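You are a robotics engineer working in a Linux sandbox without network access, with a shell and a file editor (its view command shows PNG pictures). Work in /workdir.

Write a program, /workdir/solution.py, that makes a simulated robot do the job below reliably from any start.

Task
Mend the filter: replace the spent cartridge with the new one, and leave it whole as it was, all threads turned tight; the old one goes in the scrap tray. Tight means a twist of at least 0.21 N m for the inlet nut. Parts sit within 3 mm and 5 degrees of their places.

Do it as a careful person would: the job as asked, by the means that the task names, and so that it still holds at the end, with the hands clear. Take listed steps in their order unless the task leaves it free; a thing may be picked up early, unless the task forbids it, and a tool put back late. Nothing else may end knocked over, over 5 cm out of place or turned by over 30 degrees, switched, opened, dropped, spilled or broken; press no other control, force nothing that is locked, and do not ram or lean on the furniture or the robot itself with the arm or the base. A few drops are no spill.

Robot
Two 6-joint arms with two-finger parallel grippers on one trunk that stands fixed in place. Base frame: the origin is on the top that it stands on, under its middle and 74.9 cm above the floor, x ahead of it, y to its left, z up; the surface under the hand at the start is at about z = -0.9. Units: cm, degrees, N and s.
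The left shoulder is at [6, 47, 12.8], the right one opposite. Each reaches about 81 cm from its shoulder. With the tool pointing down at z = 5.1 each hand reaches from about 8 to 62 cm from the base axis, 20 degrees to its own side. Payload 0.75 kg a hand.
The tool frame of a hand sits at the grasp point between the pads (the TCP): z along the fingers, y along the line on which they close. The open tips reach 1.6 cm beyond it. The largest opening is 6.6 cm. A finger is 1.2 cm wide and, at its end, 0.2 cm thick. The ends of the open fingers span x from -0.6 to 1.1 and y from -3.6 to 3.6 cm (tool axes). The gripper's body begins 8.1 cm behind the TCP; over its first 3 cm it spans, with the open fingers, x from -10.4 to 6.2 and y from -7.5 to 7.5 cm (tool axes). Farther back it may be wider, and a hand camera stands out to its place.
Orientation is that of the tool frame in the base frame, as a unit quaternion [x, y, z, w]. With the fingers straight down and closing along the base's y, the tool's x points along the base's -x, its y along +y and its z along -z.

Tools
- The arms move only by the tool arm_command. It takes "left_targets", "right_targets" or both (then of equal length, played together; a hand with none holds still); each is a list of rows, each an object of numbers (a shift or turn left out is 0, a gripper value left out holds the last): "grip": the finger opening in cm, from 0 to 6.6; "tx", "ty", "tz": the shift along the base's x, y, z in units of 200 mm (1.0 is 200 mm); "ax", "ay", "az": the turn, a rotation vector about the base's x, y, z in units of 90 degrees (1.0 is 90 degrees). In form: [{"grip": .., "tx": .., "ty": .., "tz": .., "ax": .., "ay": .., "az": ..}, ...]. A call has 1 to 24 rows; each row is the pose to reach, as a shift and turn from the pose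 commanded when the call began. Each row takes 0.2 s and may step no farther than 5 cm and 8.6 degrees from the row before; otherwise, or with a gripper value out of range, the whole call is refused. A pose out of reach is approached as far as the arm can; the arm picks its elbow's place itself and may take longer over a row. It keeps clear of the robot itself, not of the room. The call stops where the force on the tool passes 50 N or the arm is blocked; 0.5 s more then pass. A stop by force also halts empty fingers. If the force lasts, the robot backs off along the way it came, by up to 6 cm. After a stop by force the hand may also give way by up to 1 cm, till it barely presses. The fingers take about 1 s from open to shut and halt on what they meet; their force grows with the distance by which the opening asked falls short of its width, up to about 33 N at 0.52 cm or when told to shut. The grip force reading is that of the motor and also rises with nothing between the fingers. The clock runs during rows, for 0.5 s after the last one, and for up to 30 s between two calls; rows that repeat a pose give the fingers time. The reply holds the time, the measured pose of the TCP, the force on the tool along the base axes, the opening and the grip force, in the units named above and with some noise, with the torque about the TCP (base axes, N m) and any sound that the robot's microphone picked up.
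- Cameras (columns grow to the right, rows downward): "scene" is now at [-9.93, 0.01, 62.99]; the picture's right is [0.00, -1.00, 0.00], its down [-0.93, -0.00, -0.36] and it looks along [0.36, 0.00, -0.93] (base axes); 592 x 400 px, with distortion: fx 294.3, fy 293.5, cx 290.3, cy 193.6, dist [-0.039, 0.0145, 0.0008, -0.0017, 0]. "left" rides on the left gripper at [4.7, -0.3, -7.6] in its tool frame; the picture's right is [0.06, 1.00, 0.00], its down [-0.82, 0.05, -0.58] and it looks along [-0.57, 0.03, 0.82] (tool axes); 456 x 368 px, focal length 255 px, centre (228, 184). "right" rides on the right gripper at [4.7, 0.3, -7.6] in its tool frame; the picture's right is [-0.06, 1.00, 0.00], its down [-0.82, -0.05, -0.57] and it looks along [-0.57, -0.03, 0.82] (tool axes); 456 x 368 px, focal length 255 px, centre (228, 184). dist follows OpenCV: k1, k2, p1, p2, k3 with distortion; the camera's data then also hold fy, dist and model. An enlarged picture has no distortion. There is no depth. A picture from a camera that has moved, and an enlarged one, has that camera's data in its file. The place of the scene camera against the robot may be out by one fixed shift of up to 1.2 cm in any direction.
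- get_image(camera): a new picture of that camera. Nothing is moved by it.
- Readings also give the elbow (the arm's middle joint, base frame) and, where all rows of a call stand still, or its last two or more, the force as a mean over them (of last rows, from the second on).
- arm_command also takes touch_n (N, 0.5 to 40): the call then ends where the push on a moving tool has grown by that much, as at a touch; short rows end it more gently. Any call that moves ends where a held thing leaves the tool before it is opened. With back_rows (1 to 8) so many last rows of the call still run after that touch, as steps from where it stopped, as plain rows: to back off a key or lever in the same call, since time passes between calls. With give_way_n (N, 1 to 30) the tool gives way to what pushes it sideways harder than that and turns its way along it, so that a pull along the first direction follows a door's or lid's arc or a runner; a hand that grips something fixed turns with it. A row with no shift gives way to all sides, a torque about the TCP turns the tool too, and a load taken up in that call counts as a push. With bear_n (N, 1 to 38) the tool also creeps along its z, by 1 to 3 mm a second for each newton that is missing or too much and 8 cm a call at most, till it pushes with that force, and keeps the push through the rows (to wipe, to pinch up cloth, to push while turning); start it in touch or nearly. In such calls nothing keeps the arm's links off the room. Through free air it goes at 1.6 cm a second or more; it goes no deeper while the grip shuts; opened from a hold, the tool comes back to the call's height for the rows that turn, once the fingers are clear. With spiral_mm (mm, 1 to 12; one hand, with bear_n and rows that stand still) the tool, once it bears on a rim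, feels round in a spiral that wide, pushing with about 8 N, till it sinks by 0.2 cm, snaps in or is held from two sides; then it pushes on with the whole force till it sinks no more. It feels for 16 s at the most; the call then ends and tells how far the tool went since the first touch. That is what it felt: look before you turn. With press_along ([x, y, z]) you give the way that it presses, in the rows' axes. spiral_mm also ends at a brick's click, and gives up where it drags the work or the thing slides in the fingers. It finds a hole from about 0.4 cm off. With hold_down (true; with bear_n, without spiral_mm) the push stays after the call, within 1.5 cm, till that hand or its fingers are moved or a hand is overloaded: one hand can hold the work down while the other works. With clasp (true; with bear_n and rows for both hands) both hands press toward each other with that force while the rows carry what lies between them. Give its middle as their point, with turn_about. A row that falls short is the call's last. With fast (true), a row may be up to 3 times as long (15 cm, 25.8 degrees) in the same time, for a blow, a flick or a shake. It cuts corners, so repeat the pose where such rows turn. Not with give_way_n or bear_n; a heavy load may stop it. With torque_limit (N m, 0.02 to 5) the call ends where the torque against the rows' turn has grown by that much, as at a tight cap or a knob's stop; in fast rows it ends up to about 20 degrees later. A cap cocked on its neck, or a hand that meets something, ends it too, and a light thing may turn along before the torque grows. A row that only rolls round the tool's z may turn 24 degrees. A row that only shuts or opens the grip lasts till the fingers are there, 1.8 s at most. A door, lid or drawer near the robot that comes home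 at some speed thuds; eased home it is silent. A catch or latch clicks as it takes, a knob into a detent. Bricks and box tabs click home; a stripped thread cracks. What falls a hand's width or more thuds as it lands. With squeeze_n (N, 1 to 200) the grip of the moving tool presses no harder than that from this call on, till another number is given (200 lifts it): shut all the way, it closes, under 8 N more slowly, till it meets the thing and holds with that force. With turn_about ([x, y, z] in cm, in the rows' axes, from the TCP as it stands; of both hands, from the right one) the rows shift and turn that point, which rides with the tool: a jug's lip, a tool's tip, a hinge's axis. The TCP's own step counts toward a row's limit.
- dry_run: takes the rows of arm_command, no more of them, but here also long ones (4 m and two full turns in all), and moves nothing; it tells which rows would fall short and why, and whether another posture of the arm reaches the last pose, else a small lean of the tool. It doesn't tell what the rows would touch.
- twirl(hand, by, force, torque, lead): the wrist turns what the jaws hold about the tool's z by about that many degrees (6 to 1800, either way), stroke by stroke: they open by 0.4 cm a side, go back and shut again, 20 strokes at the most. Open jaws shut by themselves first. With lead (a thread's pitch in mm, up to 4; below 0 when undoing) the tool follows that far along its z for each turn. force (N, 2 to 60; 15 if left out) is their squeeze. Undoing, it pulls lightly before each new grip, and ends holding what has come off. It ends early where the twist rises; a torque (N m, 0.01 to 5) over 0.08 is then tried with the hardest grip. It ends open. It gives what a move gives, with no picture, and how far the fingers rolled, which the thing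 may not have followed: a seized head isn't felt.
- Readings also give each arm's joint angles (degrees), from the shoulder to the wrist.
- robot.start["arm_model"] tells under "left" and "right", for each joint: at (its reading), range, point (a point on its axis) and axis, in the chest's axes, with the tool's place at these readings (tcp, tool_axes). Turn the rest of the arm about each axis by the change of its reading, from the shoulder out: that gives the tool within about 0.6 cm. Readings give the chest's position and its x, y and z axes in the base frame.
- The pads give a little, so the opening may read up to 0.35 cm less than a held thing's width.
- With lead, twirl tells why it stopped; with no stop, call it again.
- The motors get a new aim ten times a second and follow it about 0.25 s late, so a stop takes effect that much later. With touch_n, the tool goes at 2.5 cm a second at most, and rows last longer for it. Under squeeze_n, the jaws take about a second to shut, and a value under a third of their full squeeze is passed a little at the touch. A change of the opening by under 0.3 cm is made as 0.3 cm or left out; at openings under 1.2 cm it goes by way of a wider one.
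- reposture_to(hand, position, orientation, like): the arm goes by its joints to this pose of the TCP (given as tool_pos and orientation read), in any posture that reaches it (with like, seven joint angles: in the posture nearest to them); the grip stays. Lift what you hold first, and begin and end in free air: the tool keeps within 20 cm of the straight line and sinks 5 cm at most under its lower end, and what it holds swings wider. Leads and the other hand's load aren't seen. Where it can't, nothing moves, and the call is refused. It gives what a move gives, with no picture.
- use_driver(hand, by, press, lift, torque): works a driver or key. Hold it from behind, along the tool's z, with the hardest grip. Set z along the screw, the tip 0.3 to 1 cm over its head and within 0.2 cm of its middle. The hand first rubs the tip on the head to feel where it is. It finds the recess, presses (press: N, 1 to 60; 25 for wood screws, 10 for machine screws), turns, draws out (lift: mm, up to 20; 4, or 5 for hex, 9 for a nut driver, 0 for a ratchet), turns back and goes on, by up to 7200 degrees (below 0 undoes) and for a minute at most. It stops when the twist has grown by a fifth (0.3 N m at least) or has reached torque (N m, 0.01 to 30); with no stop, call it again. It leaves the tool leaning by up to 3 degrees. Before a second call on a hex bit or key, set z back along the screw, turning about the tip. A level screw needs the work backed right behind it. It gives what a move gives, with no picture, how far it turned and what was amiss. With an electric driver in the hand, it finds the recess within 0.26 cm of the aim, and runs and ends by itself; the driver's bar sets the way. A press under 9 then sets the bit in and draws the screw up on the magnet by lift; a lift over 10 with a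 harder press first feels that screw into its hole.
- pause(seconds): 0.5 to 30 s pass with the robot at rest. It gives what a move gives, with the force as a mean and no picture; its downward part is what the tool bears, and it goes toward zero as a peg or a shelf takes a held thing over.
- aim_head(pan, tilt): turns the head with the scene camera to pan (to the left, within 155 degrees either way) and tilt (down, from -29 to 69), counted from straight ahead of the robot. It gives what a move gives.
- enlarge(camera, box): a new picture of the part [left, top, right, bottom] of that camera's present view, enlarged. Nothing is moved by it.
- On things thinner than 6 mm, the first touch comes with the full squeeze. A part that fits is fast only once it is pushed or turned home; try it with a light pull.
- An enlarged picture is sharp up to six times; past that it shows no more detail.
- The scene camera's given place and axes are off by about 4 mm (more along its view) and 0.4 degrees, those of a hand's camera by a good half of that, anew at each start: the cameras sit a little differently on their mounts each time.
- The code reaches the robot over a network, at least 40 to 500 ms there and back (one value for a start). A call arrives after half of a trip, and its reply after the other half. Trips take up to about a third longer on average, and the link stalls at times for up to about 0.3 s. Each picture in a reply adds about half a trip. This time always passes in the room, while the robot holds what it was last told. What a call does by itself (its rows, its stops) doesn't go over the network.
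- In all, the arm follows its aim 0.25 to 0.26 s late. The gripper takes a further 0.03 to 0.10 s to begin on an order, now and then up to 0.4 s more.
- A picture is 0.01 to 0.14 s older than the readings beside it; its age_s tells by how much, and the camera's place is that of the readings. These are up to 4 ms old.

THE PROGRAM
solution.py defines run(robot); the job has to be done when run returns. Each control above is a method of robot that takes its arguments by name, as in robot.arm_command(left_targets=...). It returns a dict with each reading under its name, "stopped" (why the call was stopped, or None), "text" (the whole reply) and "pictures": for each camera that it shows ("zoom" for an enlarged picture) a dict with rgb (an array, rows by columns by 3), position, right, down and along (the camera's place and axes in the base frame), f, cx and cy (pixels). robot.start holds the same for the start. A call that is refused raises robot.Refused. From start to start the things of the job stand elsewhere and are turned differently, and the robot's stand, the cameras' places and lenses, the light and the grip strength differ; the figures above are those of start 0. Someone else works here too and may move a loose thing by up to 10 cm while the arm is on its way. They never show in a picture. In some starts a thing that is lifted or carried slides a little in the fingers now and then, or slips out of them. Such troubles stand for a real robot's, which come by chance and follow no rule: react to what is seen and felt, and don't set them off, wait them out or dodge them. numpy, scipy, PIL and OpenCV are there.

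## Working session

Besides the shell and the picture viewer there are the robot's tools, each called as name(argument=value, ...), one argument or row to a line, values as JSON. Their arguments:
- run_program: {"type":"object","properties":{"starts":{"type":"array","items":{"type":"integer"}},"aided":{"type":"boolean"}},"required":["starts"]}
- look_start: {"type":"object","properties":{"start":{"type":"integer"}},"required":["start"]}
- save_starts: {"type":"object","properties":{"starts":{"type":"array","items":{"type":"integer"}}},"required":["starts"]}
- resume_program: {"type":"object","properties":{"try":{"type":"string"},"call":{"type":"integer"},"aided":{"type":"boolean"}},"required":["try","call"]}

Start 0 reads:
time: 0.0
left_tool_pos: [37.04, 45.3, 27.08]
left_orientation: [0.0, 1.0, 0.0, -0.004]
left_force: [0.0, -1.0, -0.1]
left_torque: [0.0, 0.0, -0.02]
left_grip_width: 6.6
left_gripper_force: 0.1
left_joint angles: [3.1, -8.4, 0.0, 91.3, 0.0, 97.7, 3.1]
left_elbow: [7.48, 46.91, 43.4]
right_tool_pos: [30.03, -47.01, 32.6]
right_orientation: [-0.002, 1.0, -0.001, -0.003]
right_force: [0.7, -0.2, 0.0]
right_torque: [0.01, 0.02, 0.0]
right_grip_width: 6.6
right_gripper_force: 0.0
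right_joint angles: [0.0, -19.3, 0.0, 90.9, -0.1, 108.8, -0.2]
right_elbow: [1.69, -46.99, 43.1]
chest position: [-0.0, 0.0, 12.8]
chest axes: [[1.0, 0.0, 0.0], [0.0, 1.0, 0.0], [0.0, 0.0, 1.0]]
head pan, tilt: [0.1, 68.8]
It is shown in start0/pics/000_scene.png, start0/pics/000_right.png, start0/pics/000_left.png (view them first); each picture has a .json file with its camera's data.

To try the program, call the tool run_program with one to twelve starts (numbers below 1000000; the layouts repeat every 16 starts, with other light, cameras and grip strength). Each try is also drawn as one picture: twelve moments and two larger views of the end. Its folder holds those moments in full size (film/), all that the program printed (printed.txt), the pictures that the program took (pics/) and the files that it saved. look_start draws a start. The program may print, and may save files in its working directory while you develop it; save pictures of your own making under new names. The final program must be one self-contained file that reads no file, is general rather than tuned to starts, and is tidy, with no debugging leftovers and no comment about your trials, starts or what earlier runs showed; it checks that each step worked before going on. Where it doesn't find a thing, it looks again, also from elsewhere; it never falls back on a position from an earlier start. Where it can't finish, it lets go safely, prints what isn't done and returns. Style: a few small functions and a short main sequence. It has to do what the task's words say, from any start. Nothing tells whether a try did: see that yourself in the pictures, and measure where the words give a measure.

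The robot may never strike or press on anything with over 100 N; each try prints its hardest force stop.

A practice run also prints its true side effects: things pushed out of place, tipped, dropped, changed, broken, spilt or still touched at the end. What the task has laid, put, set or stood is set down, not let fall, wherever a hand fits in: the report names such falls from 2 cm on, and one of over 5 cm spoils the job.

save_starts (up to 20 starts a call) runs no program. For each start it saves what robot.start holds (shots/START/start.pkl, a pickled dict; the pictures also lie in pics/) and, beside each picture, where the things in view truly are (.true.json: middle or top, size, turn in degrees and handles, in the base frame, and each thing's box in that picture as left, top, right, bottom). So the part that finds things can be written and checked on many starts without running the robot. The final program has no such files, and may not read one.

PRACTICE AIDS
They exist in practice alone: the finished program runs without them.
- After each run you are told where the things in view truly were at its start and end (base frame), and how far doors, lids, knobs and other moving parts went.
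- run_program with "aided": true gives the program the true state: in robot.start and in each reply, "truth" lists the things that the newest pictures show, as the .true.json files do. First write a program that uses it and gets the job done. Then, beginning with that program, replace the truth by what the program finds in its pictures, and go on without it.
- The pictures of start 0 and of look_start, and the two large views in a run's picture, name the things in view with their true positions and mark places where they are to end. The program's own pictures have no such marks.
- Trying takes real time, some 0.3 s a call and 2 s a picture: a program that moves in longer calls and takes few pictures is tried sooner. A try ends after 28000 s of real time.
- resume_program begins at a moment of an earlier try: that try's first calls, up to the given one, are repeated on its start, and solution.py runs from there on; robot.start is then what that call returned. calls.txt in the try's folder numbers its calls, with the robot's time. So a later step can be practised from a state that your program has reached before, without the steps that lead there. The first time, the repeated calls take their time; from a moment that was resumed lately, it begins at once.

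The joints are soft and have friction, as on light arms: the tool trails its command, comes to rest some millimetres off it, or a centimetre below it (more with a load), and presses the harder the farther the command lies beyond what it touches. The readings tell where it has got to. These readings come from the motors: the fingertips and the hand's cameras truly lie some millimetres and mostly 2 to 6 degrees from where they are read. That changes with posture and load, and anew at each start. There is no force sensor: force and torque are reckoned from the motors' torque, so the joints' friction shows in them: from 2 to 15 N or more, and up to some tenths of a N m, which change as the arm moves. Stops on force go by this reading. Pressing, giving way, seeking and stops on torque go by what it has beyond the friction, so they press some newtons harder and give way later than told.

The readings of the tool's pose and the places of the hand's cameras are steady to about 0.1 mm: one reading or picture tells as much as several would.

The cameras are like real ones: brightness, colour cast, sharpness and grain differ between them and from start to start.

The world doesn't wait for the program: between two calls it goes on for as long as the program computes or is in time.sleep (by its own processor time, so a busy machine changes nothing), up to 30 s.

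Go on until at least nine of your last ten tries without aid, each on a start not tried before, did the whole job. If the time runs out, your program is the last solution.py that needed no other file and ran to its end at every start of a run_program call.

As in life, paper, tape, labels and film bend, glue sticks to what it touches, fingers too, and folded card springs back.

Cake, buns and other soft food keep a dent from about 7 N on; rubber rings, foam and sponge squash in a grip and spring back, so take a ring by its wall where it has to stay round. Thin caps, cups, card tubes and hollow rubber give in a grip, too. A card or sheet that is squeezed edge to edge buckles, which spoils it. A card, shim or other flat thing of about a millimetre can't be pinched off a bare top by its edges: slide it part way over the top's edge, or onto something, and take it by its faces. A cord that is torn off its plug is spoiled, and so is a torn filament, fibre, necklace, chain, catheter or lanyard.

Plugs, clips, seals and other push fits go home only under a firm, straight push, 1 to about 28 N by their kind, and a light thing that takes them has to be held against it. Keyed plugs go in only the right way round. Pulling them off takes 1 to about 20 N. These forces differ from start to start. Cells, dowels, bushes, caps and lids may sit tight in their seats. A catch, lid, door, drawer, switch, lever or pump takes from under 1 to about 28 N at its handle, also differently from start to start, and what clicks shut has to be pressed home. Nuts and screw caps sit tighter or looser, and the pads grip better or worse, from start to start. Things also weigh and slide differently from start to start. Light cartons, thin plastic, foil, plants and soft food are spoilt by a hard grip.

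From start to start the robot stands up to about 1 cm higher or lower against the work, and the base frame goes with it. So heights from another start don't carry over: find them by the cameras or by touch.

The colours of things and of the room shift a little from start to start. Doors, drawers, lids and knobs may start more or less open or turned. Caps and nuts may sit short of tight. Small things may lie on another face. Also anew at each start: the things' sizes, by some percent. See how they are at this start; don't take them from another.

```bash
cd /workdir; ls -laR . | head -50; for f in start0/pics/*.json; do echo $f; cat $f; echo; done
```

```text
.:
total 16
drwxr-xr-x  4 agent agent 4096 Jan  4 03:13 .
drwxr-xr-x 22 root  root  4096 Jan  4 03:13 ..
drwxr-xr-x  2 agent agent 4096 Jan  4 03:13 pics
drwxr-xr-x  3 agent agent 4096 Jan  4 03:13 start0

./pics:
total 8
drwxr-xr-x 2 agent agent 4096 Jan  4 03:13 .
drwxr-xr-x 4 agent agent 4096 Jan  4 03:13 ..

./start0:
total 12
drwxr-xr-x 3 agent agent 4096 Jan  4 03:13 .
drwxr-xr-x 4 agent agent 4096 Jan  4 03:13 ..
drwxr-xr-x 2 agent agent 4096 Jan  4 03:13 pics

./start0/pics:
total 676
drwxr-xr-x 2 agent agent   4096 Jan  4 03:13 .
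drwxr-xr-x 3 agent agent   4096 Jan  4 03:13 ..
-rw-r--r-- 1 agent agent    194 Jan  1  1970 000_left.json
-rw-r--r-- 1 agent agent 176954 Jan  1  1970 000_left.png
-rw-r--r-- 1 agent agent    197 Jan  1  1970 000_right.json
-rw-r--r-- 1 agent agent 160364 Jan  1  1970 000_right.png
-rw-r--r-- 1 agent agent    267 Jan  1  1970 000_scene.json
-rw-r--r-- 1 agent agent 326520 Jan  1  1970 000_scene.png
start0/pics/000_left.json
{"position": [32.41, 45.03, 34.76], "right": [-0.0595, 0.9982, -0.0002], "down": [0.8215, 0.049, 0.568], "along": [0.5669, 0.0336, -0.8231], "f": 255.0, "cx": 228.0, "cy": 184.0, "age_s": 0.033}
start0/pics/000_right.json
{"position": [25.34, -46.83, 40.21], "right": [0.0568, 0.9984, -0.0019], "down": [0.8203, -0.0456, 0.5701], "along": [0.5691, -0.034, -0.8215], "f": 255.0, "cx": 228.0, "cy": 184.0, "age_s": 0.035}
start0/pics/000_scene.json
{"position": [-9.93, 0.01, 62.99], "right": [0.0025, -1.0, 0.0], "down": [-0.932, -0.0023, -0.3624], "along": [0.3624, 0.0009, -0.932], "f": 294.3, "cx": 290.3, "cy": 193.6, "fy": 293.5, "dist": [-0.039, 0.0145, 0.0008, -0.0017, 0], "model": "radial", "age_s": 0.028}
```

View /workdir/start0/pics/000_scene.png

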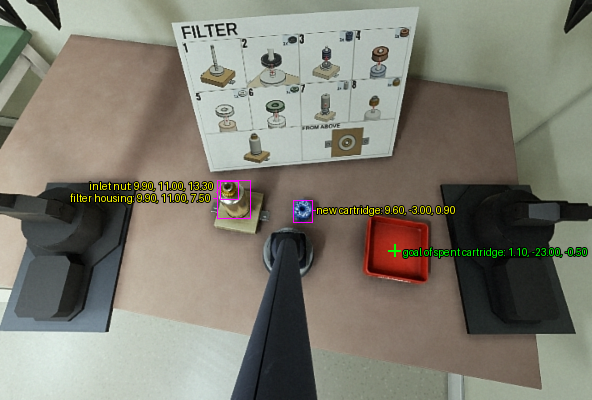

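View /workdir/start0/pics/000_right.png

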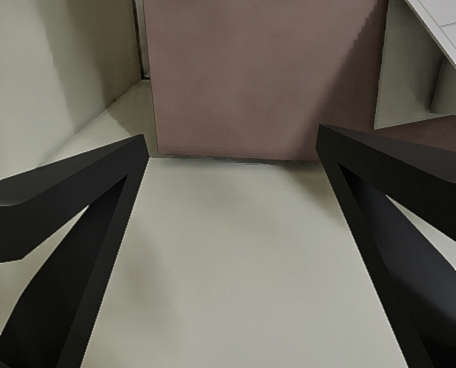

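View /workdir/start0/pics/000_left.png

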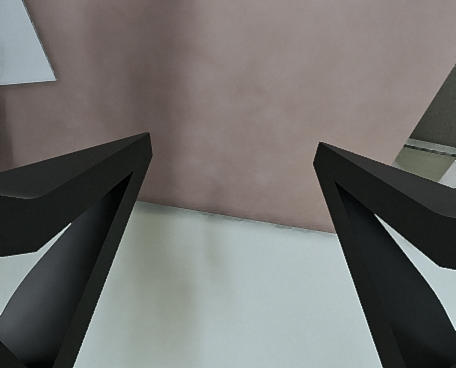

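save_starts(
  starts=[0,1,2,3,4,5,6,7,8,9,10,11,12,13,14,15],
)

```text
shots/0: start.pkl, pics/000_scene.true.json, pics/000_right.true.json, pics/000_left.true.json
shots/1: start.pkl, pics/000_scene.true.json, pics/000_right.true.json, pics/000_left.true.json
shots/2: start.pkl, pics/000_scene.true.json, pics/000_right.true.json, pics/000_left.true.json
shots/3: start.pkl, pics/000_scene.true.json, pics/000_right.true.json, pics/000_left.true.json
shots/4: start.pkl, pics/000_scene.true.json, pics/000_right.true.json, pics/000_left.true.json
shots/5: start.pkl, pics/000_scene.true.json, pics/000_right.true.json, pics/000_left.true.json
shots/6: start.pkl, pics/000_scene.true.json, pics/000_right.true.json, pics/000_left.true.json
shots/7: start.pkl, pics/000_scene.true.json, pics/000_right.true.json, pics/000_left.true.json
shots/8: start.pkl, pics/000_scene.true.json, pics/000_right.true.json, pics/000_left.true.json
shots/9: start.pkl, pics/000_scene.true.json, pics/000_right.true.json, pics/000_left.true.json
shots/10: start.pkl, pics/000_scene.true.json, pics/000_right.true.json, pics/000_left.true.json
shots/11: start.pkl, pics/000_scene.true.json, pics/000_right.true.json, pics/000_left.true.json
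shots/12: start.pkl, pics/000_scene.true.json, pics/000_right.true.json, pics/000_left.true.json
shots/13: start.pkl, pics/000_scene.true.json, pics/000_right.true.json, pics/000_left.true.json
shots/14: start.pkl, pics/000_scene.true.json, pics/000_right.true.json, pics/000_left.true.json
shots/15: start.pkl, pics/000_scene.true.json, pics/000_right.true.json, pics/000_left.true.json
```

```bash
cd /workdir; cat > solution.py <<'EOF'
import numpy as np, pickle
from PIL import Image
def run(robot):
    s = robot.start
    for k,v in s.items():
        if k!='pictures': print(k, v)
    r = robot.enlarge(camera='scene', box=[170,0,430,175])
    print(r['text'])
    for b in ([175,30,300,100],[295,25,420,100],[185,80,305,170],[295,75,410,165],[200,170,280,240],[280,190,325,235]):
        r = robot.enlarge(camera='scene', box=b)
        print({k:v for k,v in r['pictures']['zoom'].items() if k!='rgb'}, r['pictures']['zoom']['rgb'].shape)
EOF
python3 -c "import cv2,scipy,numpy;print(cv2.__version__,scipy.__version__,numpy.__version__)"; nproc; free -g
```

```text
4.12.0 1.16.1 2.3.5
2
               total        used        free      shared  buff/cache   available
Mem:               3           0           3           0           0           3
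Swap:              0           0           0
```

run_program(
  starts=[0],
  aided=true,
)

```text
start 0: the program ran to its end; ended at 1 s after 7 calls; force stops 0; side effects: none; picture: runs/002_start0/film.png
truly, at the start (base frame, cm): new cartridge middle [9.6, -3.0, 0.9], turned 155.0 degrees; filter housing middle [9.9, 11.0, 7.5], turned -100.0 degrees; inlet nut middle [9.9, 11.0, 13.3], turned -94.0 degrees; scrap top [1.1, -23.0, -0.5], turned -100.0 degrees
truly, at the end (base frame, cm): new cartridge middle [9.6, -3.0, 0.9], turned 155.0 degrees; filter housing middle [9.9, 11.0, 7.5], turned -100.0 degrees; inlet nut middle [9.9, 11.0, 13.3], turned -94.0 degrees; scrap top [1.1, -23.0, -0.5], turned -100.0 degrees
False, False, False, False], 'tcp': [37.05, 45.3, 14.3], 'tool_axes': [[-1.0, 0.0003, 0.0084], [0.0003, 1.0, -0.0001], [-0.0084, -0.0001, -1.0]]}, 'right': {'at': [0.03, -19.32, 0.0, 90.9, -0.06, 108.79, -0.21], 'range': [[-175.0, 175.0], [-104.0, 70.0], [0.0, 0.0], [2.0, 178.0], [-175.0, 175.0], [-105.0, 126.0], [-175.0, 175.0]], 'point': [[6.0, -47.0, -4.8], [6.0, -47.0, 0.0], [6.0, -47.0, 0.0], [1.7, -47.0, 30.28], [20.67, -46.99, 36.6], [30.16, -46.99, 39.76], [30.09, -47.0, 29.29]], 'axis': [[0.0, 0.0, 1.0], [-0.0006, 1.0, 0.0], [0.0, 0.0, 0.0], [-0.0006, 1.0, 0.0], [0.9488, 0.0006, 0.3159], [-0.0003, 1.0, -0.001], [-0.0066, -0.001, -1.0]], 'slides': [False, False, False, False, False, False, False], 'tcp': [30.04, -47.01, 19.79], 'tool_axes': [[-1.0, -0.0032, 0.0058], [-0.0032, 1.0, -0.001], [-0.0058, -0.001, -1.0]]}}
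2.21 times; it has an f, cx and cy of its own
{'position': array([-9.930e+00,  1.000e-02,  6.299e+01]), 'right': array([ 0.0025, -1.    ,  0.    ]), 'down': array([-0.932 , -0.0023, -0.3624]), 'along': array([ 3.624e-01,  9.000e-04, -9.320e-01]), 'f': 1373.8, 'cx': 545.1, 'cy': 808.5, 'age_s': 0.032} (399, 592, 3)
{'position': array([-9.930e+00,  1.000e-02,  6.299e+01]), 'right': array([ 0.0025, -1.    ,  0.    ]), 'down': array([-0.932 , -0.0023, -0.3624]), 'along': array([ 3.624e-01,  9.000e-04, -9.320e-01]), 'f': 1362.7, 'cx': -22.1, 'cy': 817.2, 'age_s': 0.035} (399, 592, 3)
{'position': array([-9.930e+00,  1.000e-02,  6.299e+01]), 'right': array([ 0.0025, -1.    ,  0.    ]), 'down': array([-0.932 , -0.0023, -0.3624]), 'along': array([ 3.624e-01,  9.000e-04, -9.320e-01]), 'f': 1284.6, 'cx': 495.2, 'cy': 502.2, 'age_s': 0.018} (399, 592, 3)
{'position': array([-9.930e+00,  1.000e-02,  6.299e+01]), 'right': array([ 0.0025, -1.    ,  0.    ]), 'down': array([-0.932 , -0.0023, -0.3624]), 'along': array([ 3.624e-01,  9.000e-04, -9.320e-01]), 'f': 1276.2, 'cx': 22.3, 'cy': 523.2, 'age_s': 0.035} (399, 592, 3)
{'position': array([-9.930e+00,  1.000e-02,  6.299e+01]), 'right': array([ 0.0025, -1.    ,  0.    ]), 'down': array([-0.932 , -0.0023, -0.3624]), 'along': array([ 3.624e-01,  9.000e-04, -9.320e-01]), 'f': 1667.7, 'cx': 581.5, 'cy': 134.6, 'age_s': 0.025} (399, 592, 3)
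{'position': array([-9.930e+00,  1.000e-02,  6.299e+01]), 'right': array([ 0.0025, -1.    ,  0.    ]), 'down': array([-0.932 , -0.0023, -0.3624]), 'along': array([ 3.624e-01,  9.000e-04, -9.320e-01]), 'f': 2598.8, 'cx': 187.6, 'cy': 31.9, 'age_s': 0.019} (399, 592, 3)
```

```bash
cd /workdir; ls -R runs/002_start0; cat runs/002_start0/printed.txt; cat runs/002_start0/calls.txt; cat shots/0/pics/000_scene.true.json
```

```text
runs/002_start0:
calls.txt
film
film.png
pics
printed.txt
solution.py

runs/002_start0/film:
00_0s.png
01_0s.png
02_0s.png
03_0s.png
04_0s.png
05_0s.png
06_1s.png
07_1s.png
08_1s.png
09_1s.png
10_1s.png
11_1s.png

runs/002_start0/pics:
000_left.json
000_left.png
000_right.json
000_right.png
000_scene.json
000_scene.png
001_zoom.json
001_zoom.png
002_zoom.json
002_zoom.png
003_zoom.json
003_zoom.png
004_zoom.json
004_zoom.png
005_zoom.json
005_zoom.png
006_zoom.json
006_zoom.png
007_zoom.json
007_zoom.png
stopped None
text time: 0.0
left_tool_pos: [37.04, 45.3, 27.08]
left_orientation: [0.0, 1.0, 0.0, -0.004]
left_force: [0.0, -1.0, -0.1]
left_torque: [0.0, 0.0, -0.02]
left_grip_width: 6.6
left_gripper_force: 0.1
left_joint angles: [3.1, -8.4, 0.0, 91.3, 0.0, 97.7, 3.1]
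left_elbow: [7.48, 46.91, 43.4]
right_tool_pos: [30.03, -47.01, 32.6]
right_orientation: [-0.002, 1.0, -0.001, -0.003]
right_force: [0.7, -0.2, 0.0]
right_torque: [0.01, 0.02, 0.0]
right_grip_width: 6.6
right_gripper_force: 0.0
right_joint angles: [0.0, -19.3, 0.0, 90.9, -0.1, 108.8, -0.2]
right_elbow: [1.69, -46.99, 43.1]
chest position: [-0.0, 0.0, 12.8]
chest axes: [[1.0, 0.0, 0.0], [0.0, 1.0, 0.0], [0.0, 0.0, 1.0]]
head pan, tilt: [0.1, 68.8]
time 0.0
left_tool_pos [37.04, 45.3, 27.08]
left_orientation [0.0, 1.0, 0.0, -0.004]
left_force [0.0, -1.0, -0.1]
left_torque [0.0, 0.0, -0.02]
left_grip_width 6.6
left_gripper_force 0.1
left_joint angles [3.1, -8.4, 0.0, 91.3, 0.0, 97.7, 3.1]
left_elbow [7.48, 46.91, 43.4]
right_tool_pos [30.03, -47.01, 32.6]
right_orientation [-0.002, 1.0, -0.001, -0.003]
right_force [0.7, -0.2, 0.0]
right_torque [0.01, 0.02, 0.0]
right_grip_width 6.6
right_gripper_force 0.0
right_joint angles [0.0, -19.3, 0.0, 90.9, -0.1, 108.8, -0.2]
right_elbow [1.69, -46.99, 43.1]
chest position [-0.0, 0.0, 12.8]
chest axes [[1.0, 0.0, 0.0], [0.0, 1.0, 0.0], [0.0, 0.0, 1.0]]
head pan, tilt [0.1, 68.8]
truth [{'name': 'new cartridge', 'centre': [9.6, -3.0, 0.9], 'size': [4.2, 4.2, 3.5], 'yaw': 155.0, 'tilt': 0, 'foot_top_z': [-0.9, 2.7]}, {'name': 'filter housing', 'centre': [9.9, 11.0, 7.5], 'size': [5.1, 5.0, 8.9], 'yaw': -100.0, 'tilt': 0, 'foot_top_z': [3.0, 12.0]}, {'name': 'inlet nut', 'centre': [9.9, 11.0, 13.3], 'size': [3.0, 3.0, 2.4], 'yaw': -94.0, 'tilt': 0, 'foot_top_z': [12.1, 14.5]}, {'name': 'scrap', 'top': [1.1, -23.0, -0.5], 'size': [12.0, 12.0], 'yaw': -100.0}]
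arm_model {'left': {'at': [3.11, -8.42, 0.01, 91.29, 0.04, 97.65, 3.05], 'range': [[-175.0, 175.0], [-104.0, 70.0], [0.0, 0.0], [2.0, 178.0], [-175.0, 175.0], [-105.0, 126.0], [-175.0, 175.0]], 'point': [[6.0, 47.0, -4.8], [6.0, 47.0, 0.0], [6.0, 47.0, 0.0], [7.5, 46.92, 30.55], [27.31, 45.84, 33.03], [37.22, 45.3, 34.27], [37.13, 45.3, 23.8]], 'axis': [[0.0, 0.0, -1.0], [0.0543, 0.9985, 0.0], [0.0, 0.0, 0.0], [0.0543, 0.9985, 0.0], [-0.9908, 0.0538, -0.124], [0.0543, 0.9985, -0.0006], [0.0092, 0.0001, 1.0]], 'slides': [False, False, False, False, False, False, False], 'tcp': [37.05, 45.3, 14.3], 'tool_axes': [[-1.0, 0.0003, 0.0084], [0.0003, 1.0, -0.0001], [-0.0084, -0.0001, -1.0]]}, 'right': {'at': [0.03, -19.32, 0.0, 90.9, -0.06, 108.79, -0.21], 'range': [[-175.0, 175.0], [-104.0, 70.0], [0.0, 0.0], [2.0, 178.0], [-175.0, 175.0], [-105.0, 126.0], [-175.0, 175.0]], 'point': [[6.0, -47.0, -4.8], [6.0, -47.0, 0.0], [6.0, -47.0, 0.0], [1.7, -47.0, 30.28], [20.67, -46.99, 36.6], [30.16, -46.99, 39.76], [30.09, -47.0, 29.29]], 'axis': [[0.0, 0.0, 1.0], [-0.0006, 1.0, 0.0], [0.0, 0.0, 0.0], [-0.0006, 1.0, 0.0], [0.9488, 0.0006, 0.3159], [-0.0003, 1.0, -0.001], [-0.0066, -0.001, -1.0]], 'slides': [False, False, False, False, False, False, False], 'tcp': [30.04, -47.01, 19.79], 'tool_axes': [[-1.0, -0.0032, 0.0058], [-0.0032, 1.0, -0.001], [-0.0058, -0.001, -1.0]]}}
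2.21 times; it has an f, cx and cy of its own
{'position': array([-9.930e+00,  1.000e-02,  6.299e+01]), 'right': array([ 0.0025, -1.    ,  0.    ]), 'down': array([-0.932 , -0.0023, -0.3624]), 'along': array([ 3.624e-01,  9.000e-04, -9.320e-01]), 'f': 1373.8, 'cx': 545.1, 'cy': 808.5, 'age_s': 0.032} (399, 592, 3)
{'position': array([-9.930e+00,  1.000e-02,  6.299e+01]), 'right': array([ 0.0025, -1.    ,  0.    ]), 'down': array([-0.932 , -0.0023, -0.3624]), 'along': array([ 3.624e-01,  9.000e-04, -9.320e-01]), 'f': 1362.7, 'cx': -22.1, 'cy': 817.2, 'age_s': 0.035} (399, 592, 3)
{'position': array([-9.930e+00,  1.000e-02,  6.299e+01]), 'right': array([ 0.0025, -1.    ,  0.    ]), 'down': array([-0.932 , -0.0023, -0.3624]), 'along': array([ 3.624e-01,  9.000e-04, -9.320e-01]), 'f': 1284.6, 'cx': 495.2, 'cy': 502.2, 'age_s': 0.018} (399, 592, 3)
{'position': array([-9.930e+00,  1.000e-02,  6.299e+01]), 'right': array([ 0.0025, -1.    ,  0.    ]), 'down': array([-0.932 , -0.0023, -0.3624]), 'along': array([ 3.624e-01,  9.000e-04, -9.320e-01]), 'f': 1276.2, 'cx': 22.3, 'cy': 523.2, 'age_s': 0.035} (399, 592, 3)
{'position': array([-9.930e+00,  1.000e-02,  6.299e+01]), 'right': array([ 0.0025, -1.    ,  0.    ]), 'down': array([-0.932 , -0.0023, -0.3624]), 'along': array([ 3.624e-01,  9.000e-04, -9.320e-01]), 'f': 1667.7, 'cx': 581.5, 'cy': 134.6, 'age_s': 0.025} (399, 592, 3)
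{'position': array([-9.930e+00,  1.000e-02,  6.299e+01]), 'right': array([ 0.0025, -1.    ,  0.    ]), 'down': array([-0.932 , -0.0023, -0.3624]), 'along': array([ 3.624e-01,  9.000e-04, -9.320e-01]), 'f': 2598.8, 'cx': 187.6, 'cy': 31.9, 'age_s': 0.019} (399, 592, 3)
1 0.1 s enlarge
2 0.3 s enlarge
3 0.4 s enlarge
4 0.6 s enlarge
5 0.7 s enlarge
6 0.9 s enlarge
7 1.1 s enlarge
{"time_s": 0.0, "things": [{"name": "new cartridge", "centre": [9.6, -3.0, 0.9], "size": [4.2, 4.2, 3.5], "yaw": 155.0, "tilt": 0, "foot_top_z": [-0.9, 2.7], "box": [293, 200, 312, 222]}, {"name": "filter housing", "centre": [9.9, 11.0, 7.5], "size": [5.1, 5.0, 8.9], "yaw": -100.0, "tilt": 0, "foot_top_z": [3.0, 12.0], "box": [217, 180, 250, 218]}, {"name": "inlet nut", "centre": [9.9, 11.0, 13.3], "size": [3.0, 3.0, 2.4], "yaw": -94.0, "tilt": 0, "foot_top_z": [12.1, 14.5], "box": [220, 181, 238, 199]}, {"name": "scrap", "top": [1.1, -23.0, -0.5], "size": [12.0, 12.0], "yaw": -100.0}]}
```

View /workdir/runs/002_start0/film.png

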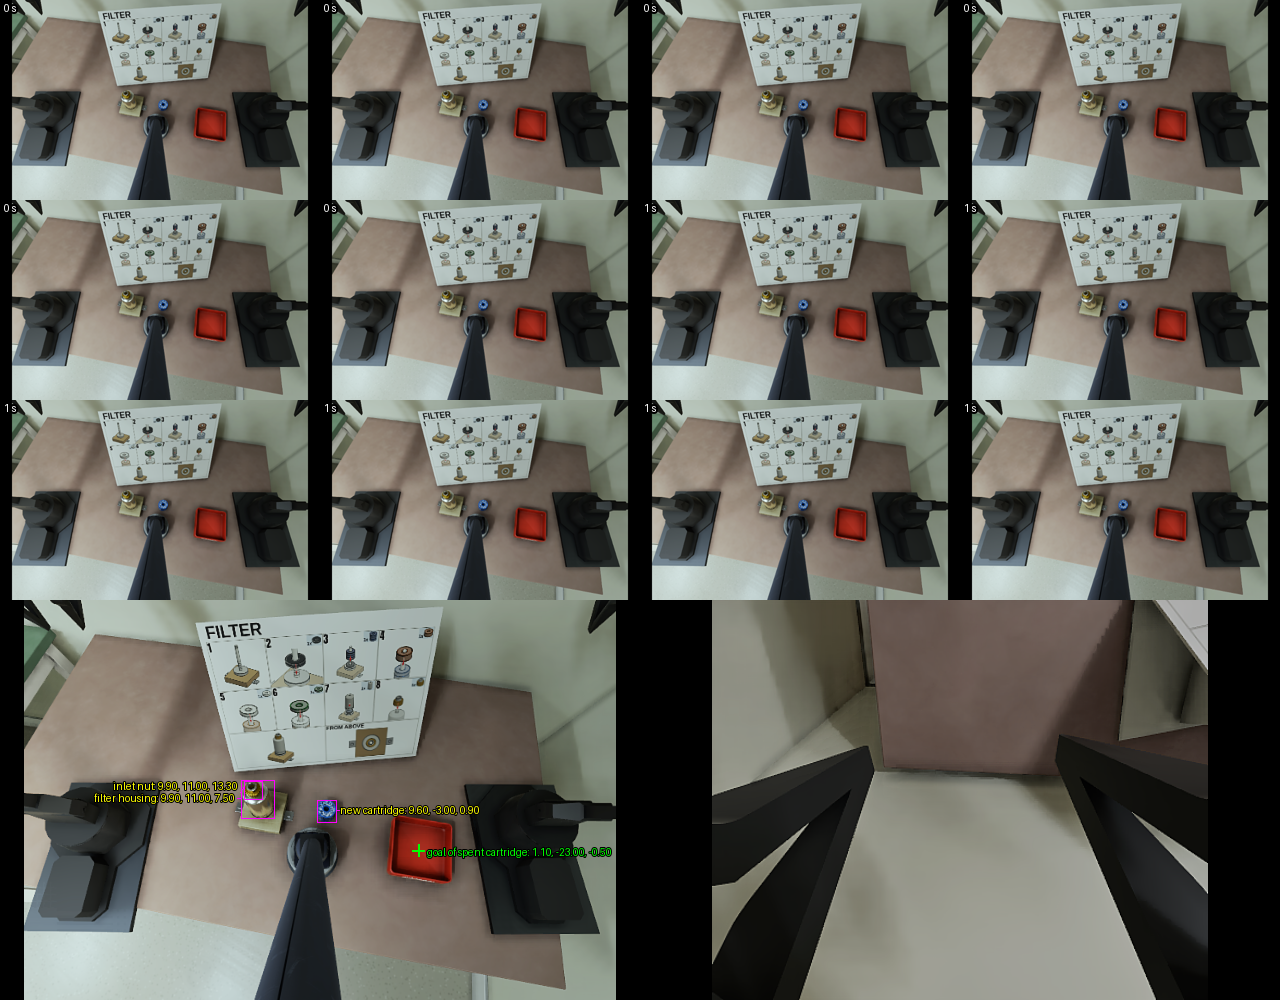

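```bash
cd /workdir; python3 -c "
from PIL import Image
ims=[Image.open(f'runs/002_start0/pics/00{i}_zoom.png') for i in range(2,8)]
W=Image.new('RGB',(592*2,399*3))
for i,m in enumerate(ims): W.paste(m,((i%2)*592,(i//2)*399))
W.save('pics/sheet0.png')
ims=[Image.open(f'shots/{i}/pics/000_scene.png') for i in range(16)]
for k in range(2):
  W=Image.new('RGB',(592*3,400*3))
  for i,m in enumerate(ims[k*8:k*8+8]): W.paste(m,((i%3)*592,(i//3)*400))
  W.save(f'pics/starts{k}.png')
"
for i in $(seq 0 15); do echo $i; python3 -c "
import json
for t in json.load(open('shots/$i/pics/000_scene.true.json'))['things']: print('   ',{k:v for k,v in t.items() if k!='box'})"; done
```

```text
0
    {'name': 'new cartridge', 'centre': [9.6, -3.0, 0.9], 'size': [4.2, 4.2, 3.5], 'yaw': 155.0, 'tilt': 0, 'foot_top_z': [-0.9, 2.7]}
    {'name': 'filter housing', 'centre': [9.9, 11.0, 7.5], 'size': [5.1, 5.0, 8.9], 'yaw': -100.0, 'tilt': 0, 'foot_top_z': [3.0, 12.0]}
    {'name': 'inlet nut', 'centre': [9.9, 11.0, 13.3], 'size': [3.0, 3.0, 2.4], 'yaw': -94.0, 'tilt': 0, 'foot_top_z': [12.1, 14.5]}
    {'name': 'scrap', 'top': [1.1, -23.0, -0.5], 'size': [12.0, 12.0], 'yaw': -100.0}
1
    {'name': 'new cartridge', 'centre': [8.6, -9.6, 1.2], 'size': [4.2, 4.2, 3.5], 'yaw': -152.0, 'tilt': 0, 'foot_top_z': [-0.6, 3.0]}
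    {'name': 'filter housing', 'centre': [17.4, 9.0, 7.8], 'size': [5.1, 5.0, 8.9], 'yaw': -94.0, 'tilt': 0, 'foot_top_z': [3.3, 12.2]}
    {'name': 'inlet nut', 'centre': [17.4, 9.0, 13.7], 'size': [3.0, 3.0, 2.4], 'yaw': 126.0, 'tilt': 0, 'foot_top_z': [12.4, 14.9]}
    {'name': 'scrap', 'top': [12.1, -25.8, -0.2], 'size': [13.2, 13.2], 'yaw': -94.0}
    {'name': 'leaflet', 'centre': [44.8, 6.5, 13.4], 'size': [44.2, 20.3, 27.9], 'yaw': -114.0, 'tilt': 0, 'foot_top_z': [-0.6, 27.4]}
    {'name': 'scrap tray', 'centre': [12.1, -25.8, 1.1], 'size': [13.8, 13.8, 3.3], 'yaw': -94.0, 'tilt': 0, 'foot_top_z': [-0.6, 2.7]}
2
    {'name': 'new cartridge', 'centre': [9.3, -7.4, 1.3], 'size': [4.4, 4.4, 3.7], 'yaw': -179.0, 'tilt': 0, 'foot_top_z': [-0.6, 3.1]}
    {'name': 'filter housing', 'centre': [12.4, 10.3, 8.2], 'size': [5.4, 5.3, 9.4], 'yaw': -90.0, 'tilt': 0, 'foot_top_z': [3.5, 12.9]}
    {'name': 'inlet nut', 'centre': [12.4, 10.3, 14.2], 'size': [3.1, 3.1, 2.5], 'yaw': -90.0, 'tilt': 0, 'foot_top_z': [12.9, 15.5]}
    {'name': 'scrap', 'top': [9.2, -24.6, -0.2], 'size': [13.2, 13.2], 'yaw': -90.0}
    {'name': 'leaflet', 'centre': [33.6, 14.0, 13.4], 'size': [44.3, 20.3, 28.0], 'yaw': -75.0, 'tilt': 0, 'foot_top_z': [-0.6, 27.4]}
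    {'name': 'scrap tray', 'centre': [9.2, -24.6, 1.2], 'size': [13.8, 13.8, 3.7], 'yaw': -90.0, 'tilt': 0, 'foot_top_z': [-0.6, 3.1]}
3
    {'name': 'new cartridge', 'centre': [16.7, -8.2, 1.0], 'size': [4.2, 4.2, 3.6], 'yaw': 142.0, 'tilt': 0, 'foot_top_z': [-0.8, 2.7]}
    {'name': 'filter housing', 'centre': [14.4, 8.7, 7.7], 'size': [5.2, 5.1, 9.1], 'yaw': -99.0, 'tilt': 0, 'foot_top_z': [3.1, 12.2]}
    {'name': 'inlet nut', 'centre': [14.4, 8.7, 13.5], 'size': [3.0, 3.0, 2.5], 'yaw': 56.0, 'tilt': 0, 'foot_top_z': [12.2, 14.7]}
    {'name': 'scrap', 'top': [5.8, -25.4, -0.5], 'size': [12.8, 12.8], 'yaw': -99.0}
    {'name': 'leaflet', 'centre': [44.2, 17.0, 11.6], 'size': [39.4, 18.1, 24.9], 'yaw': -104.0, 'tilt': 0, 'foot_top_z': [-0.8, 24.1]}
    {'name': 'scrap tray', 'centre': [5.8, -25.4, 0.8], 'size': [13.5, 13.5, 3.4], 'yaw': -99.0, 'tilt': 0, 'foot_top_z': [-0.8, 2.5]}
4
    {'name': 'new cartridge', 'centre': [8.3, -9.4, 1.8], 'size': [4.4, 4.4, 3.7], 'yaw': 59.0, 'tilt': 0, 'foot_top_z': [-0.1, 3.6]}
    {'name': 'filter housing', 'centre': [10.7, 9.0, 8.7], 'size': [5.3, 5.2, 9.3], 'yaw': -96.0, 'tilt': 0, 'foot_top_z': [4.0, 13.3]}
    {'name': 'inlet nut', 'centre': [10.7, 9.0, 14.9], 'size': [3.1, 3.1, 2.5], 'yaw': -139.0, 'tilt': 0, 'foot_top_z': [13.6, 16.1]}
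    {'name': 'scrap', 'top': [4.3, -25.5, 0.4], 'size': [12.8, 12.8], 'yaw': -96.0}
    {'name': 'leaflet', 'centre': [35.3, -0.8, 13.3], 'size': [42.3, 19.4, 26.7], 'yaw': -84.0, 'tilt': 0, 'foot_top_z': [-0.1, 26.6]}
    {'name': 'scrap tray', 'centre': [4.3, -25.5, 1.8], 'size': [13.4, 13.4, 3.7], 'yaw': -96.0, 'tilt': 0, 'foot_top_z': [-0.1, 3.7]}
5
    {'name': 'new cartridge', 'centre': [27.8, 7.3, 0.9], 'size': [4.3, 4.3, 3.6], 'yaw': -83.0, 'tilt': 0, 'foot_top_z': [-0.9, 2.7]}
    {'name': 'filter housing', 'centre': [19.8, 11.9, 7.6], 'size': [5.2, 5.1, 9.2], 'yaw': -93.0, 'tilt': 0, 'foot_top_z': [3.1, 12.2]}
    {'name': 'inlet nut', 'centre': [19.8, 11.9, 13.7], 'size': [3.1, 3.1, 2.5], 'yaw': 64.0, 'tilt': 0, 'foot_top_z': [12.4, 14.9]}
    {'name': 'scrap', 'top': [15.2, -22.9, -0.6], 'size': [11.6, 11.6], 'yaw': -93.0}
    {'name': 'leaflet', 'centre': [43.9, -2.3, 11.5], 'size': [39.3, 18.0, 24.8], 'yaw': -89.0, 'tilt': 0, 'foot_top_z': [-0.9, 23.9]}
    {'name': 'scrap tray', 'centre': [15.2, -22.9, 0.7], 'size': [12.1, 12.1, 3.3], 'yaw': -93.0, 'tilt': 0, 'foot_top_z': [-0.9, 2.4]}
6
    {'name': 'new cartridge', 'centre': [12.8, -8.5, 1.2], 'size': [4.4, 4.4, 3.8], 'yaw': -123.0, 'tilt': 0, 'foot_top_z': [-0.7, 3.1]}
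    {'name': 'filter housing', 'centre': [12.6, 12.6, 8.2], 'size': [5.4, 5.3, 9.5], 'yaw': -100.0, 'tilt': 0, 'foot_top_z': [3.4, 12.9]}
    {'name': 'inlet nut', 'centre': [12.6, 12.6, 14.5], 'size': [3.2, 3.2, 2.6], 'yaw': -37.0, 'tilt': 0, 'foot_top_z': [13.3, 15.8]}
    {'name': 'scrap', 'top': [3.7, -21.4, -0.3], 'size': [13.3, 13.3], 'yaw': -100.0}
    {'name': 'leaflet', 'centre': [39.3, 14.1, 12.4], 'size': [41.6, 19.1, 26.2], 'yaw': -118.0, 'tilt': 0, 'foot_top_z': [-0.7, 25.5]}
7
    {'name': 'new cartridge', 'centre': [23.7, 7.1, 1.7], 'size': [4.4, 4.4, 3.7], 'yaw': -136.0, 'tilt': 0, 'foot_top_z': [-0.1, 3.6]}
    {'name': 'filter housing', 'centre': [13.4, 8.3, 8.6], 'size': [5.3, 5.2, 9.3], 'yaw': -78.0, 'tilt': 0, 'foot_top_z': [4.0, 13.3]}
    {'name': 'inlet nut', 'centre': [13.4, 8.3, 14.6], 'size': [3.1, 3.1, 2.5], 'yaw': 46.0, 'tilt': 0, 'foot_top_z': [13.3, 15.8]}
    {'name': 'scrap', 'top': [22.2, -12.8, 0.3], 'size': [12.6, 12.6], 'yaw': -163.0}
    {'name': 'leaflet', 'centre': [45.1, 18.4, 13.7], 'size': [43.7, 20.0, 27.6], 'yaw': -73.0, 'tilt': 0, 'foot_top_z': [-0.1, 27.5]}
    {'name': 'scrap tray', 'centre': [22.2, -12.8, 1.5], 'size': [13.2, 13.2, 3.2], 'yaw': -163.0, 'tilt': 0, 'foot_top_z': [-0.1, 3.1]}
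8
    {'name': 'new cartridge', 'centre': [17.5, 6.9, 1.8], 'size': [4.4, 4.4, 3.7], 'yaw': -60.0, 'tilt': 0, 'foot_top_z': [0.0, 3.7]}
    {'name': 'filter housing', 'centre': [13.8, -11.4, 8.8], 'size': [5.4, 5.2, 9.4], 'yaw': 100.0, 'tilt': 0, 'foot_top_z': [4.1, 13.5]}
    {'name': 'inlet nut', 'centre': [13.8, -11.4, 14.8], 'size': [3.1, 3.1, 2.5], 'yaw': 40.0, 'tilt': 0, 'foot_top_z': [13.6, 16.1]}
    {'name': 'scrap', 'top': [10.4, 23.6, 0.4], 'size': [13.4, 13.4], 'yaw': 100.0}
    {'name': 'scrap tray', 'centre': [10.4, 23.6, 1.7], 'size': [14.0, 14.0, 3.5], 'yaw': 100.0, 'tilt': 0, 'foot_top_z': [0.0, 3.4]}
9
    {'name': 'new cartridge', 'centre': [5.6, -9.0, 0.9], 'size': [4.2, 4.2, 3.5], 'yaw': -131.0, 'tilt': 0, 'foot_top_z': [-0.9, 2.7]}
    {'name': 'filter housing', 'centre': [8.6, 4.4, 7.5], 'size': [5.1, 5.0, 9.0], 'yaw': -93.0, 'tilt': 0, 'foot_top_z': [3.0, 12.0]}
    {'name': 'inlet nut', 'centre': [8.6, 4.4, 13.3], 'size': [3.0, 3.0, 2.4], 'yaw': 14.0, 'tilt': 0, 'foot_top_z': [12.0, 14.5]}
    {'name': 'scrap', 'top': [1.7, -23.3, -0.5], 'size': [12.4, 12.4], 'yaw': -102.0}
10
    {'name': 'new cartridge', 'centre': [11.0, 4.1, 1.1], 'size': [4.2, 4.2, 3.5], 'yaw': 127.0, 'tilt': 0, 'foot_top_z': [-0.7, 2.9]}
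    {'name': 'filter housing', 'centre': [20.3, 10.6, 7.7], 'size': [5.1, 5.0, 8.9], 'yaw': -96.0, 'tilt': 0, 'foot_top_z': [3.2, 12.1]}
    {'name': 'inlet nut', 'centre': [20.3, 10.6, 13.4], 'size': [3.0, 3.0, 2.4], 'yaw': 51.0, 'tilt': 0, 'foot_top_z': [12.2, 14.6]}
    {'name': 'scrap', 'top': [7.6, -17.1, -0.2], 'size': [12.2, 12.2], 'yaw': 76.0}
    {'name': 'leaflet', 'centre': [39.9, -4.1, 12.5], 'size': [41.7, 19.1, 26.3], 'yaw': -98.0, 'tilt': 0, 'foot_top_z': [-0.7, 25.7]}
    {'name': 'scrap tray', 'centre': [7.6, -17.1, 1.1], 'size': [12.8, 12.8, 3.6], 'yaw': 76.0, 'tilt': 0, 'foot_top_z': [-0.7, 2.9]}
11
    {'name': 'new cartridge', 'centre': [15.0, -9.4, 1.2], 'size': [4.3, 4.3, 3.6], 'yaw': 27.0, 'tilt': 0, 'foot_top_z': [-0.6, 3.0]}
    {'name': 'filter housing', 'centre': [11.9, 10.8, 7.9], 'size': [5.2, 5.1, 9.1], 'yaw': -85.0, 'tilt': 0, 'foot_top_z': [3.4, 12.5]}
    {'name': 'inlet nut', 'centre': [11.9, 10.8, 13.8], 'size': [3.0, 3.0, 2.5], 'yaw': 128.0, 'tilt': 0, 'foot_top_z': [12.5, 15.0]}
    {'name': 'scrap', 'top': [12.2, -24.3, -0.2], 'size': [12.2, 12.2], 'yaw': -85.0}
    {'name': 'leaflet', 'centre': [35.8, 9.7, 12.8], 'size': [42.6, 19.5, 26.9], 'yaw': -75.0, 'tilt': 0, 'foot_top_z': [-0.6, 26.3]}
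    {'name': 'scrap tray', 'centre': [12.2, -24.3, 1.1], 'size': [12.8, 12.8, 3.4], 'yaw': -85.0, 'tilt': 0, 'foot_top_z': [-0.6, 2.7]}
12
    {'name': 'new cartridge', 'centre': [-4.9, -14.2, 0.9], 'size': [4.3, 4.3, 3.6], 'yaw': 50.0, 'tilt': 0, 'foot_top_z': [-0.9, 2.7]}
    {'name': 'filter housing', 'centre': [5.1, 9.0, 7.7], 'size': [5.3, 5.1, 9.2], 'yaw': -93.0, 'tilt': 0, 'foot_top_z': [3.1, 12.3]}
    {'name': 'inlet nut', 'centre': [5.1, 9.0, 13.5], 'size': [3.1, 3.1, 2.5], 'yaw': -93.0, 'tilt': 0, 'foot_top_z': [12.3, 14.8]}
    {'name': 'scrap', 'top': [0.4, -25.8, -0.5], 'size': [11.5, 11.5], 'yaw': -93.0}
    {'name': 'leaflet', 'centre': [24.5, 9.2, 12.8], 'size': [43.5, 20.0, 27.5], 'yaw': -102.0, 'tilt': 0, 'foot_top_z': [-0.9, 26.6]}
    {'name': 'scrap tray', 'centre': [0.4, -25.8, 0.8], 'size': [12.0, 12.0, 3.4], 'yaw': -93.0, 'tilt': 0, 'foot_top_z': [-0.9, 2.5]}
13
    {'name': 'new cartridge', 'centre': [21.3, -5.0, 1.2], 'size': [4.2, 4.2, 3.5], 'yaw': -69.0, 'tilt': 0, 'foot_top_z': [-0.5, 3.0]}
    {'name': 'filter housing', 'centre': [13.2, 5.4, 7.8], 'size': [5.1, 5.0, 8.9], 'yaw': -102.0, 'tilt': 0, 'foot_top_z': [3.3, 12.3]}
    {'name': 'inlet nut', 'centre': [13.2, 5.4, 13.5], 'size': [3.0, 3.0, 2.4], 'yaw': -5.0, 'tilt': 0, 'foot_top_z': [12.3, 14.7]}
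    {'name': 'scrap', 'top': [2.9, -28.1, -0.1], 'size': [11.7, 11.7], 'yaw': -102.0}
    {'name': 'leaflet', 'centre': [45.1, -2.5, 12.3], 'size': [40.7, 18.6, 25.7], 'yaw': -102.0, 'tilt': 0, 'foot_top_z': [-0.5, 25.1]}
    {'name': 'scrap tray', 'centre': [2.9, -28.1, 1.2], 'size': [12.2, 12.2, 3.5], 'yaw': -102.0, 'tilt': 0, 'foot_top_z': [-0.5, 2.9]}
14
    {'name': 'new cartridge', 'centre': [18.6, 11.9, 1.0], 'size': [4.3, 4.3, 3.6], 'yaw': 135.0, 'tilt': 0, 'foot_top_z': [-0.8, 2.8]}
    {'name': 'filter housing', 'centre': [12.1, -9.1, 7.7], 'size': [5.2, 5.1, 9.1], 'yaw': 102.0, 'tilt': 0, 'foot_top_z': [3.2, 12.3]}
    {'name': 'inlet nut', 'centre': [12.1, -9.1, 13.6], 'size': [3.0, 3.0, 2.5], 'yaw': 7.0, 'tilt': 0, 'foot_top_z': [12.4, 14.9]}
    {'name': 'scrap', 'top': [8.0, 25.8, -0.4], 'size': [12.3, 12.3], 'yaw': 102.0}
    {'name': 'scrap tray', 'centre': [8.0, 25.8, 1.0], 'size': [12.9, 12.9, 3.7], 'yaw': 102.0, 'tilt': 0, 'foot_top_z': [-0.8, 2.9]}
15
    {'name': 'new cartridge', 'centre': [24.9, 11.4, 1.3], 'size': [4.2, 4.2, 3.6], 'yaw': 72.0, 'tilt': 0, 'foot_top_z': [-0.5, 3.1]}
    {'name': 'filter housing', 'centre': [14.9, 10.0, 8.0], 'size': [5.1, 5.0, 9.0], 'yaw': -101.0, 'tilt': 0, 'foot_top_z': [3.5, 12.5]}
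    {'name': 'inlet nut', 'centre': [14.9, 10.0, 13.7], 'size': [3.0, 3.0, 2.4], 'yaw': -101.0, 'tilt': 0, 'foot_top_z': [12.5, 14.9]}
    {'name': 'scrap', 'top': [5.3, -23.8, -0.1], 'size': [11.7, 11.7], 'yaw': -101.0}
    {'name': 'leaflet', 'centre': [42.1, -2.1, 12.4], 'size': [40.8, 18.7, 25.8], 'yaw': -114.0, 'tilt': 0, 'foot_top_z': [-0.5, 25.3]}
    {'name': 'scrap tray', 'centre': [5.3, -23.8, 1.2], 'size': [12.3, 12.3, 3.4], 'yaw': -101.0, 'tilt': 0, 'foot_top_z': [-0.5, 3.0]}
```

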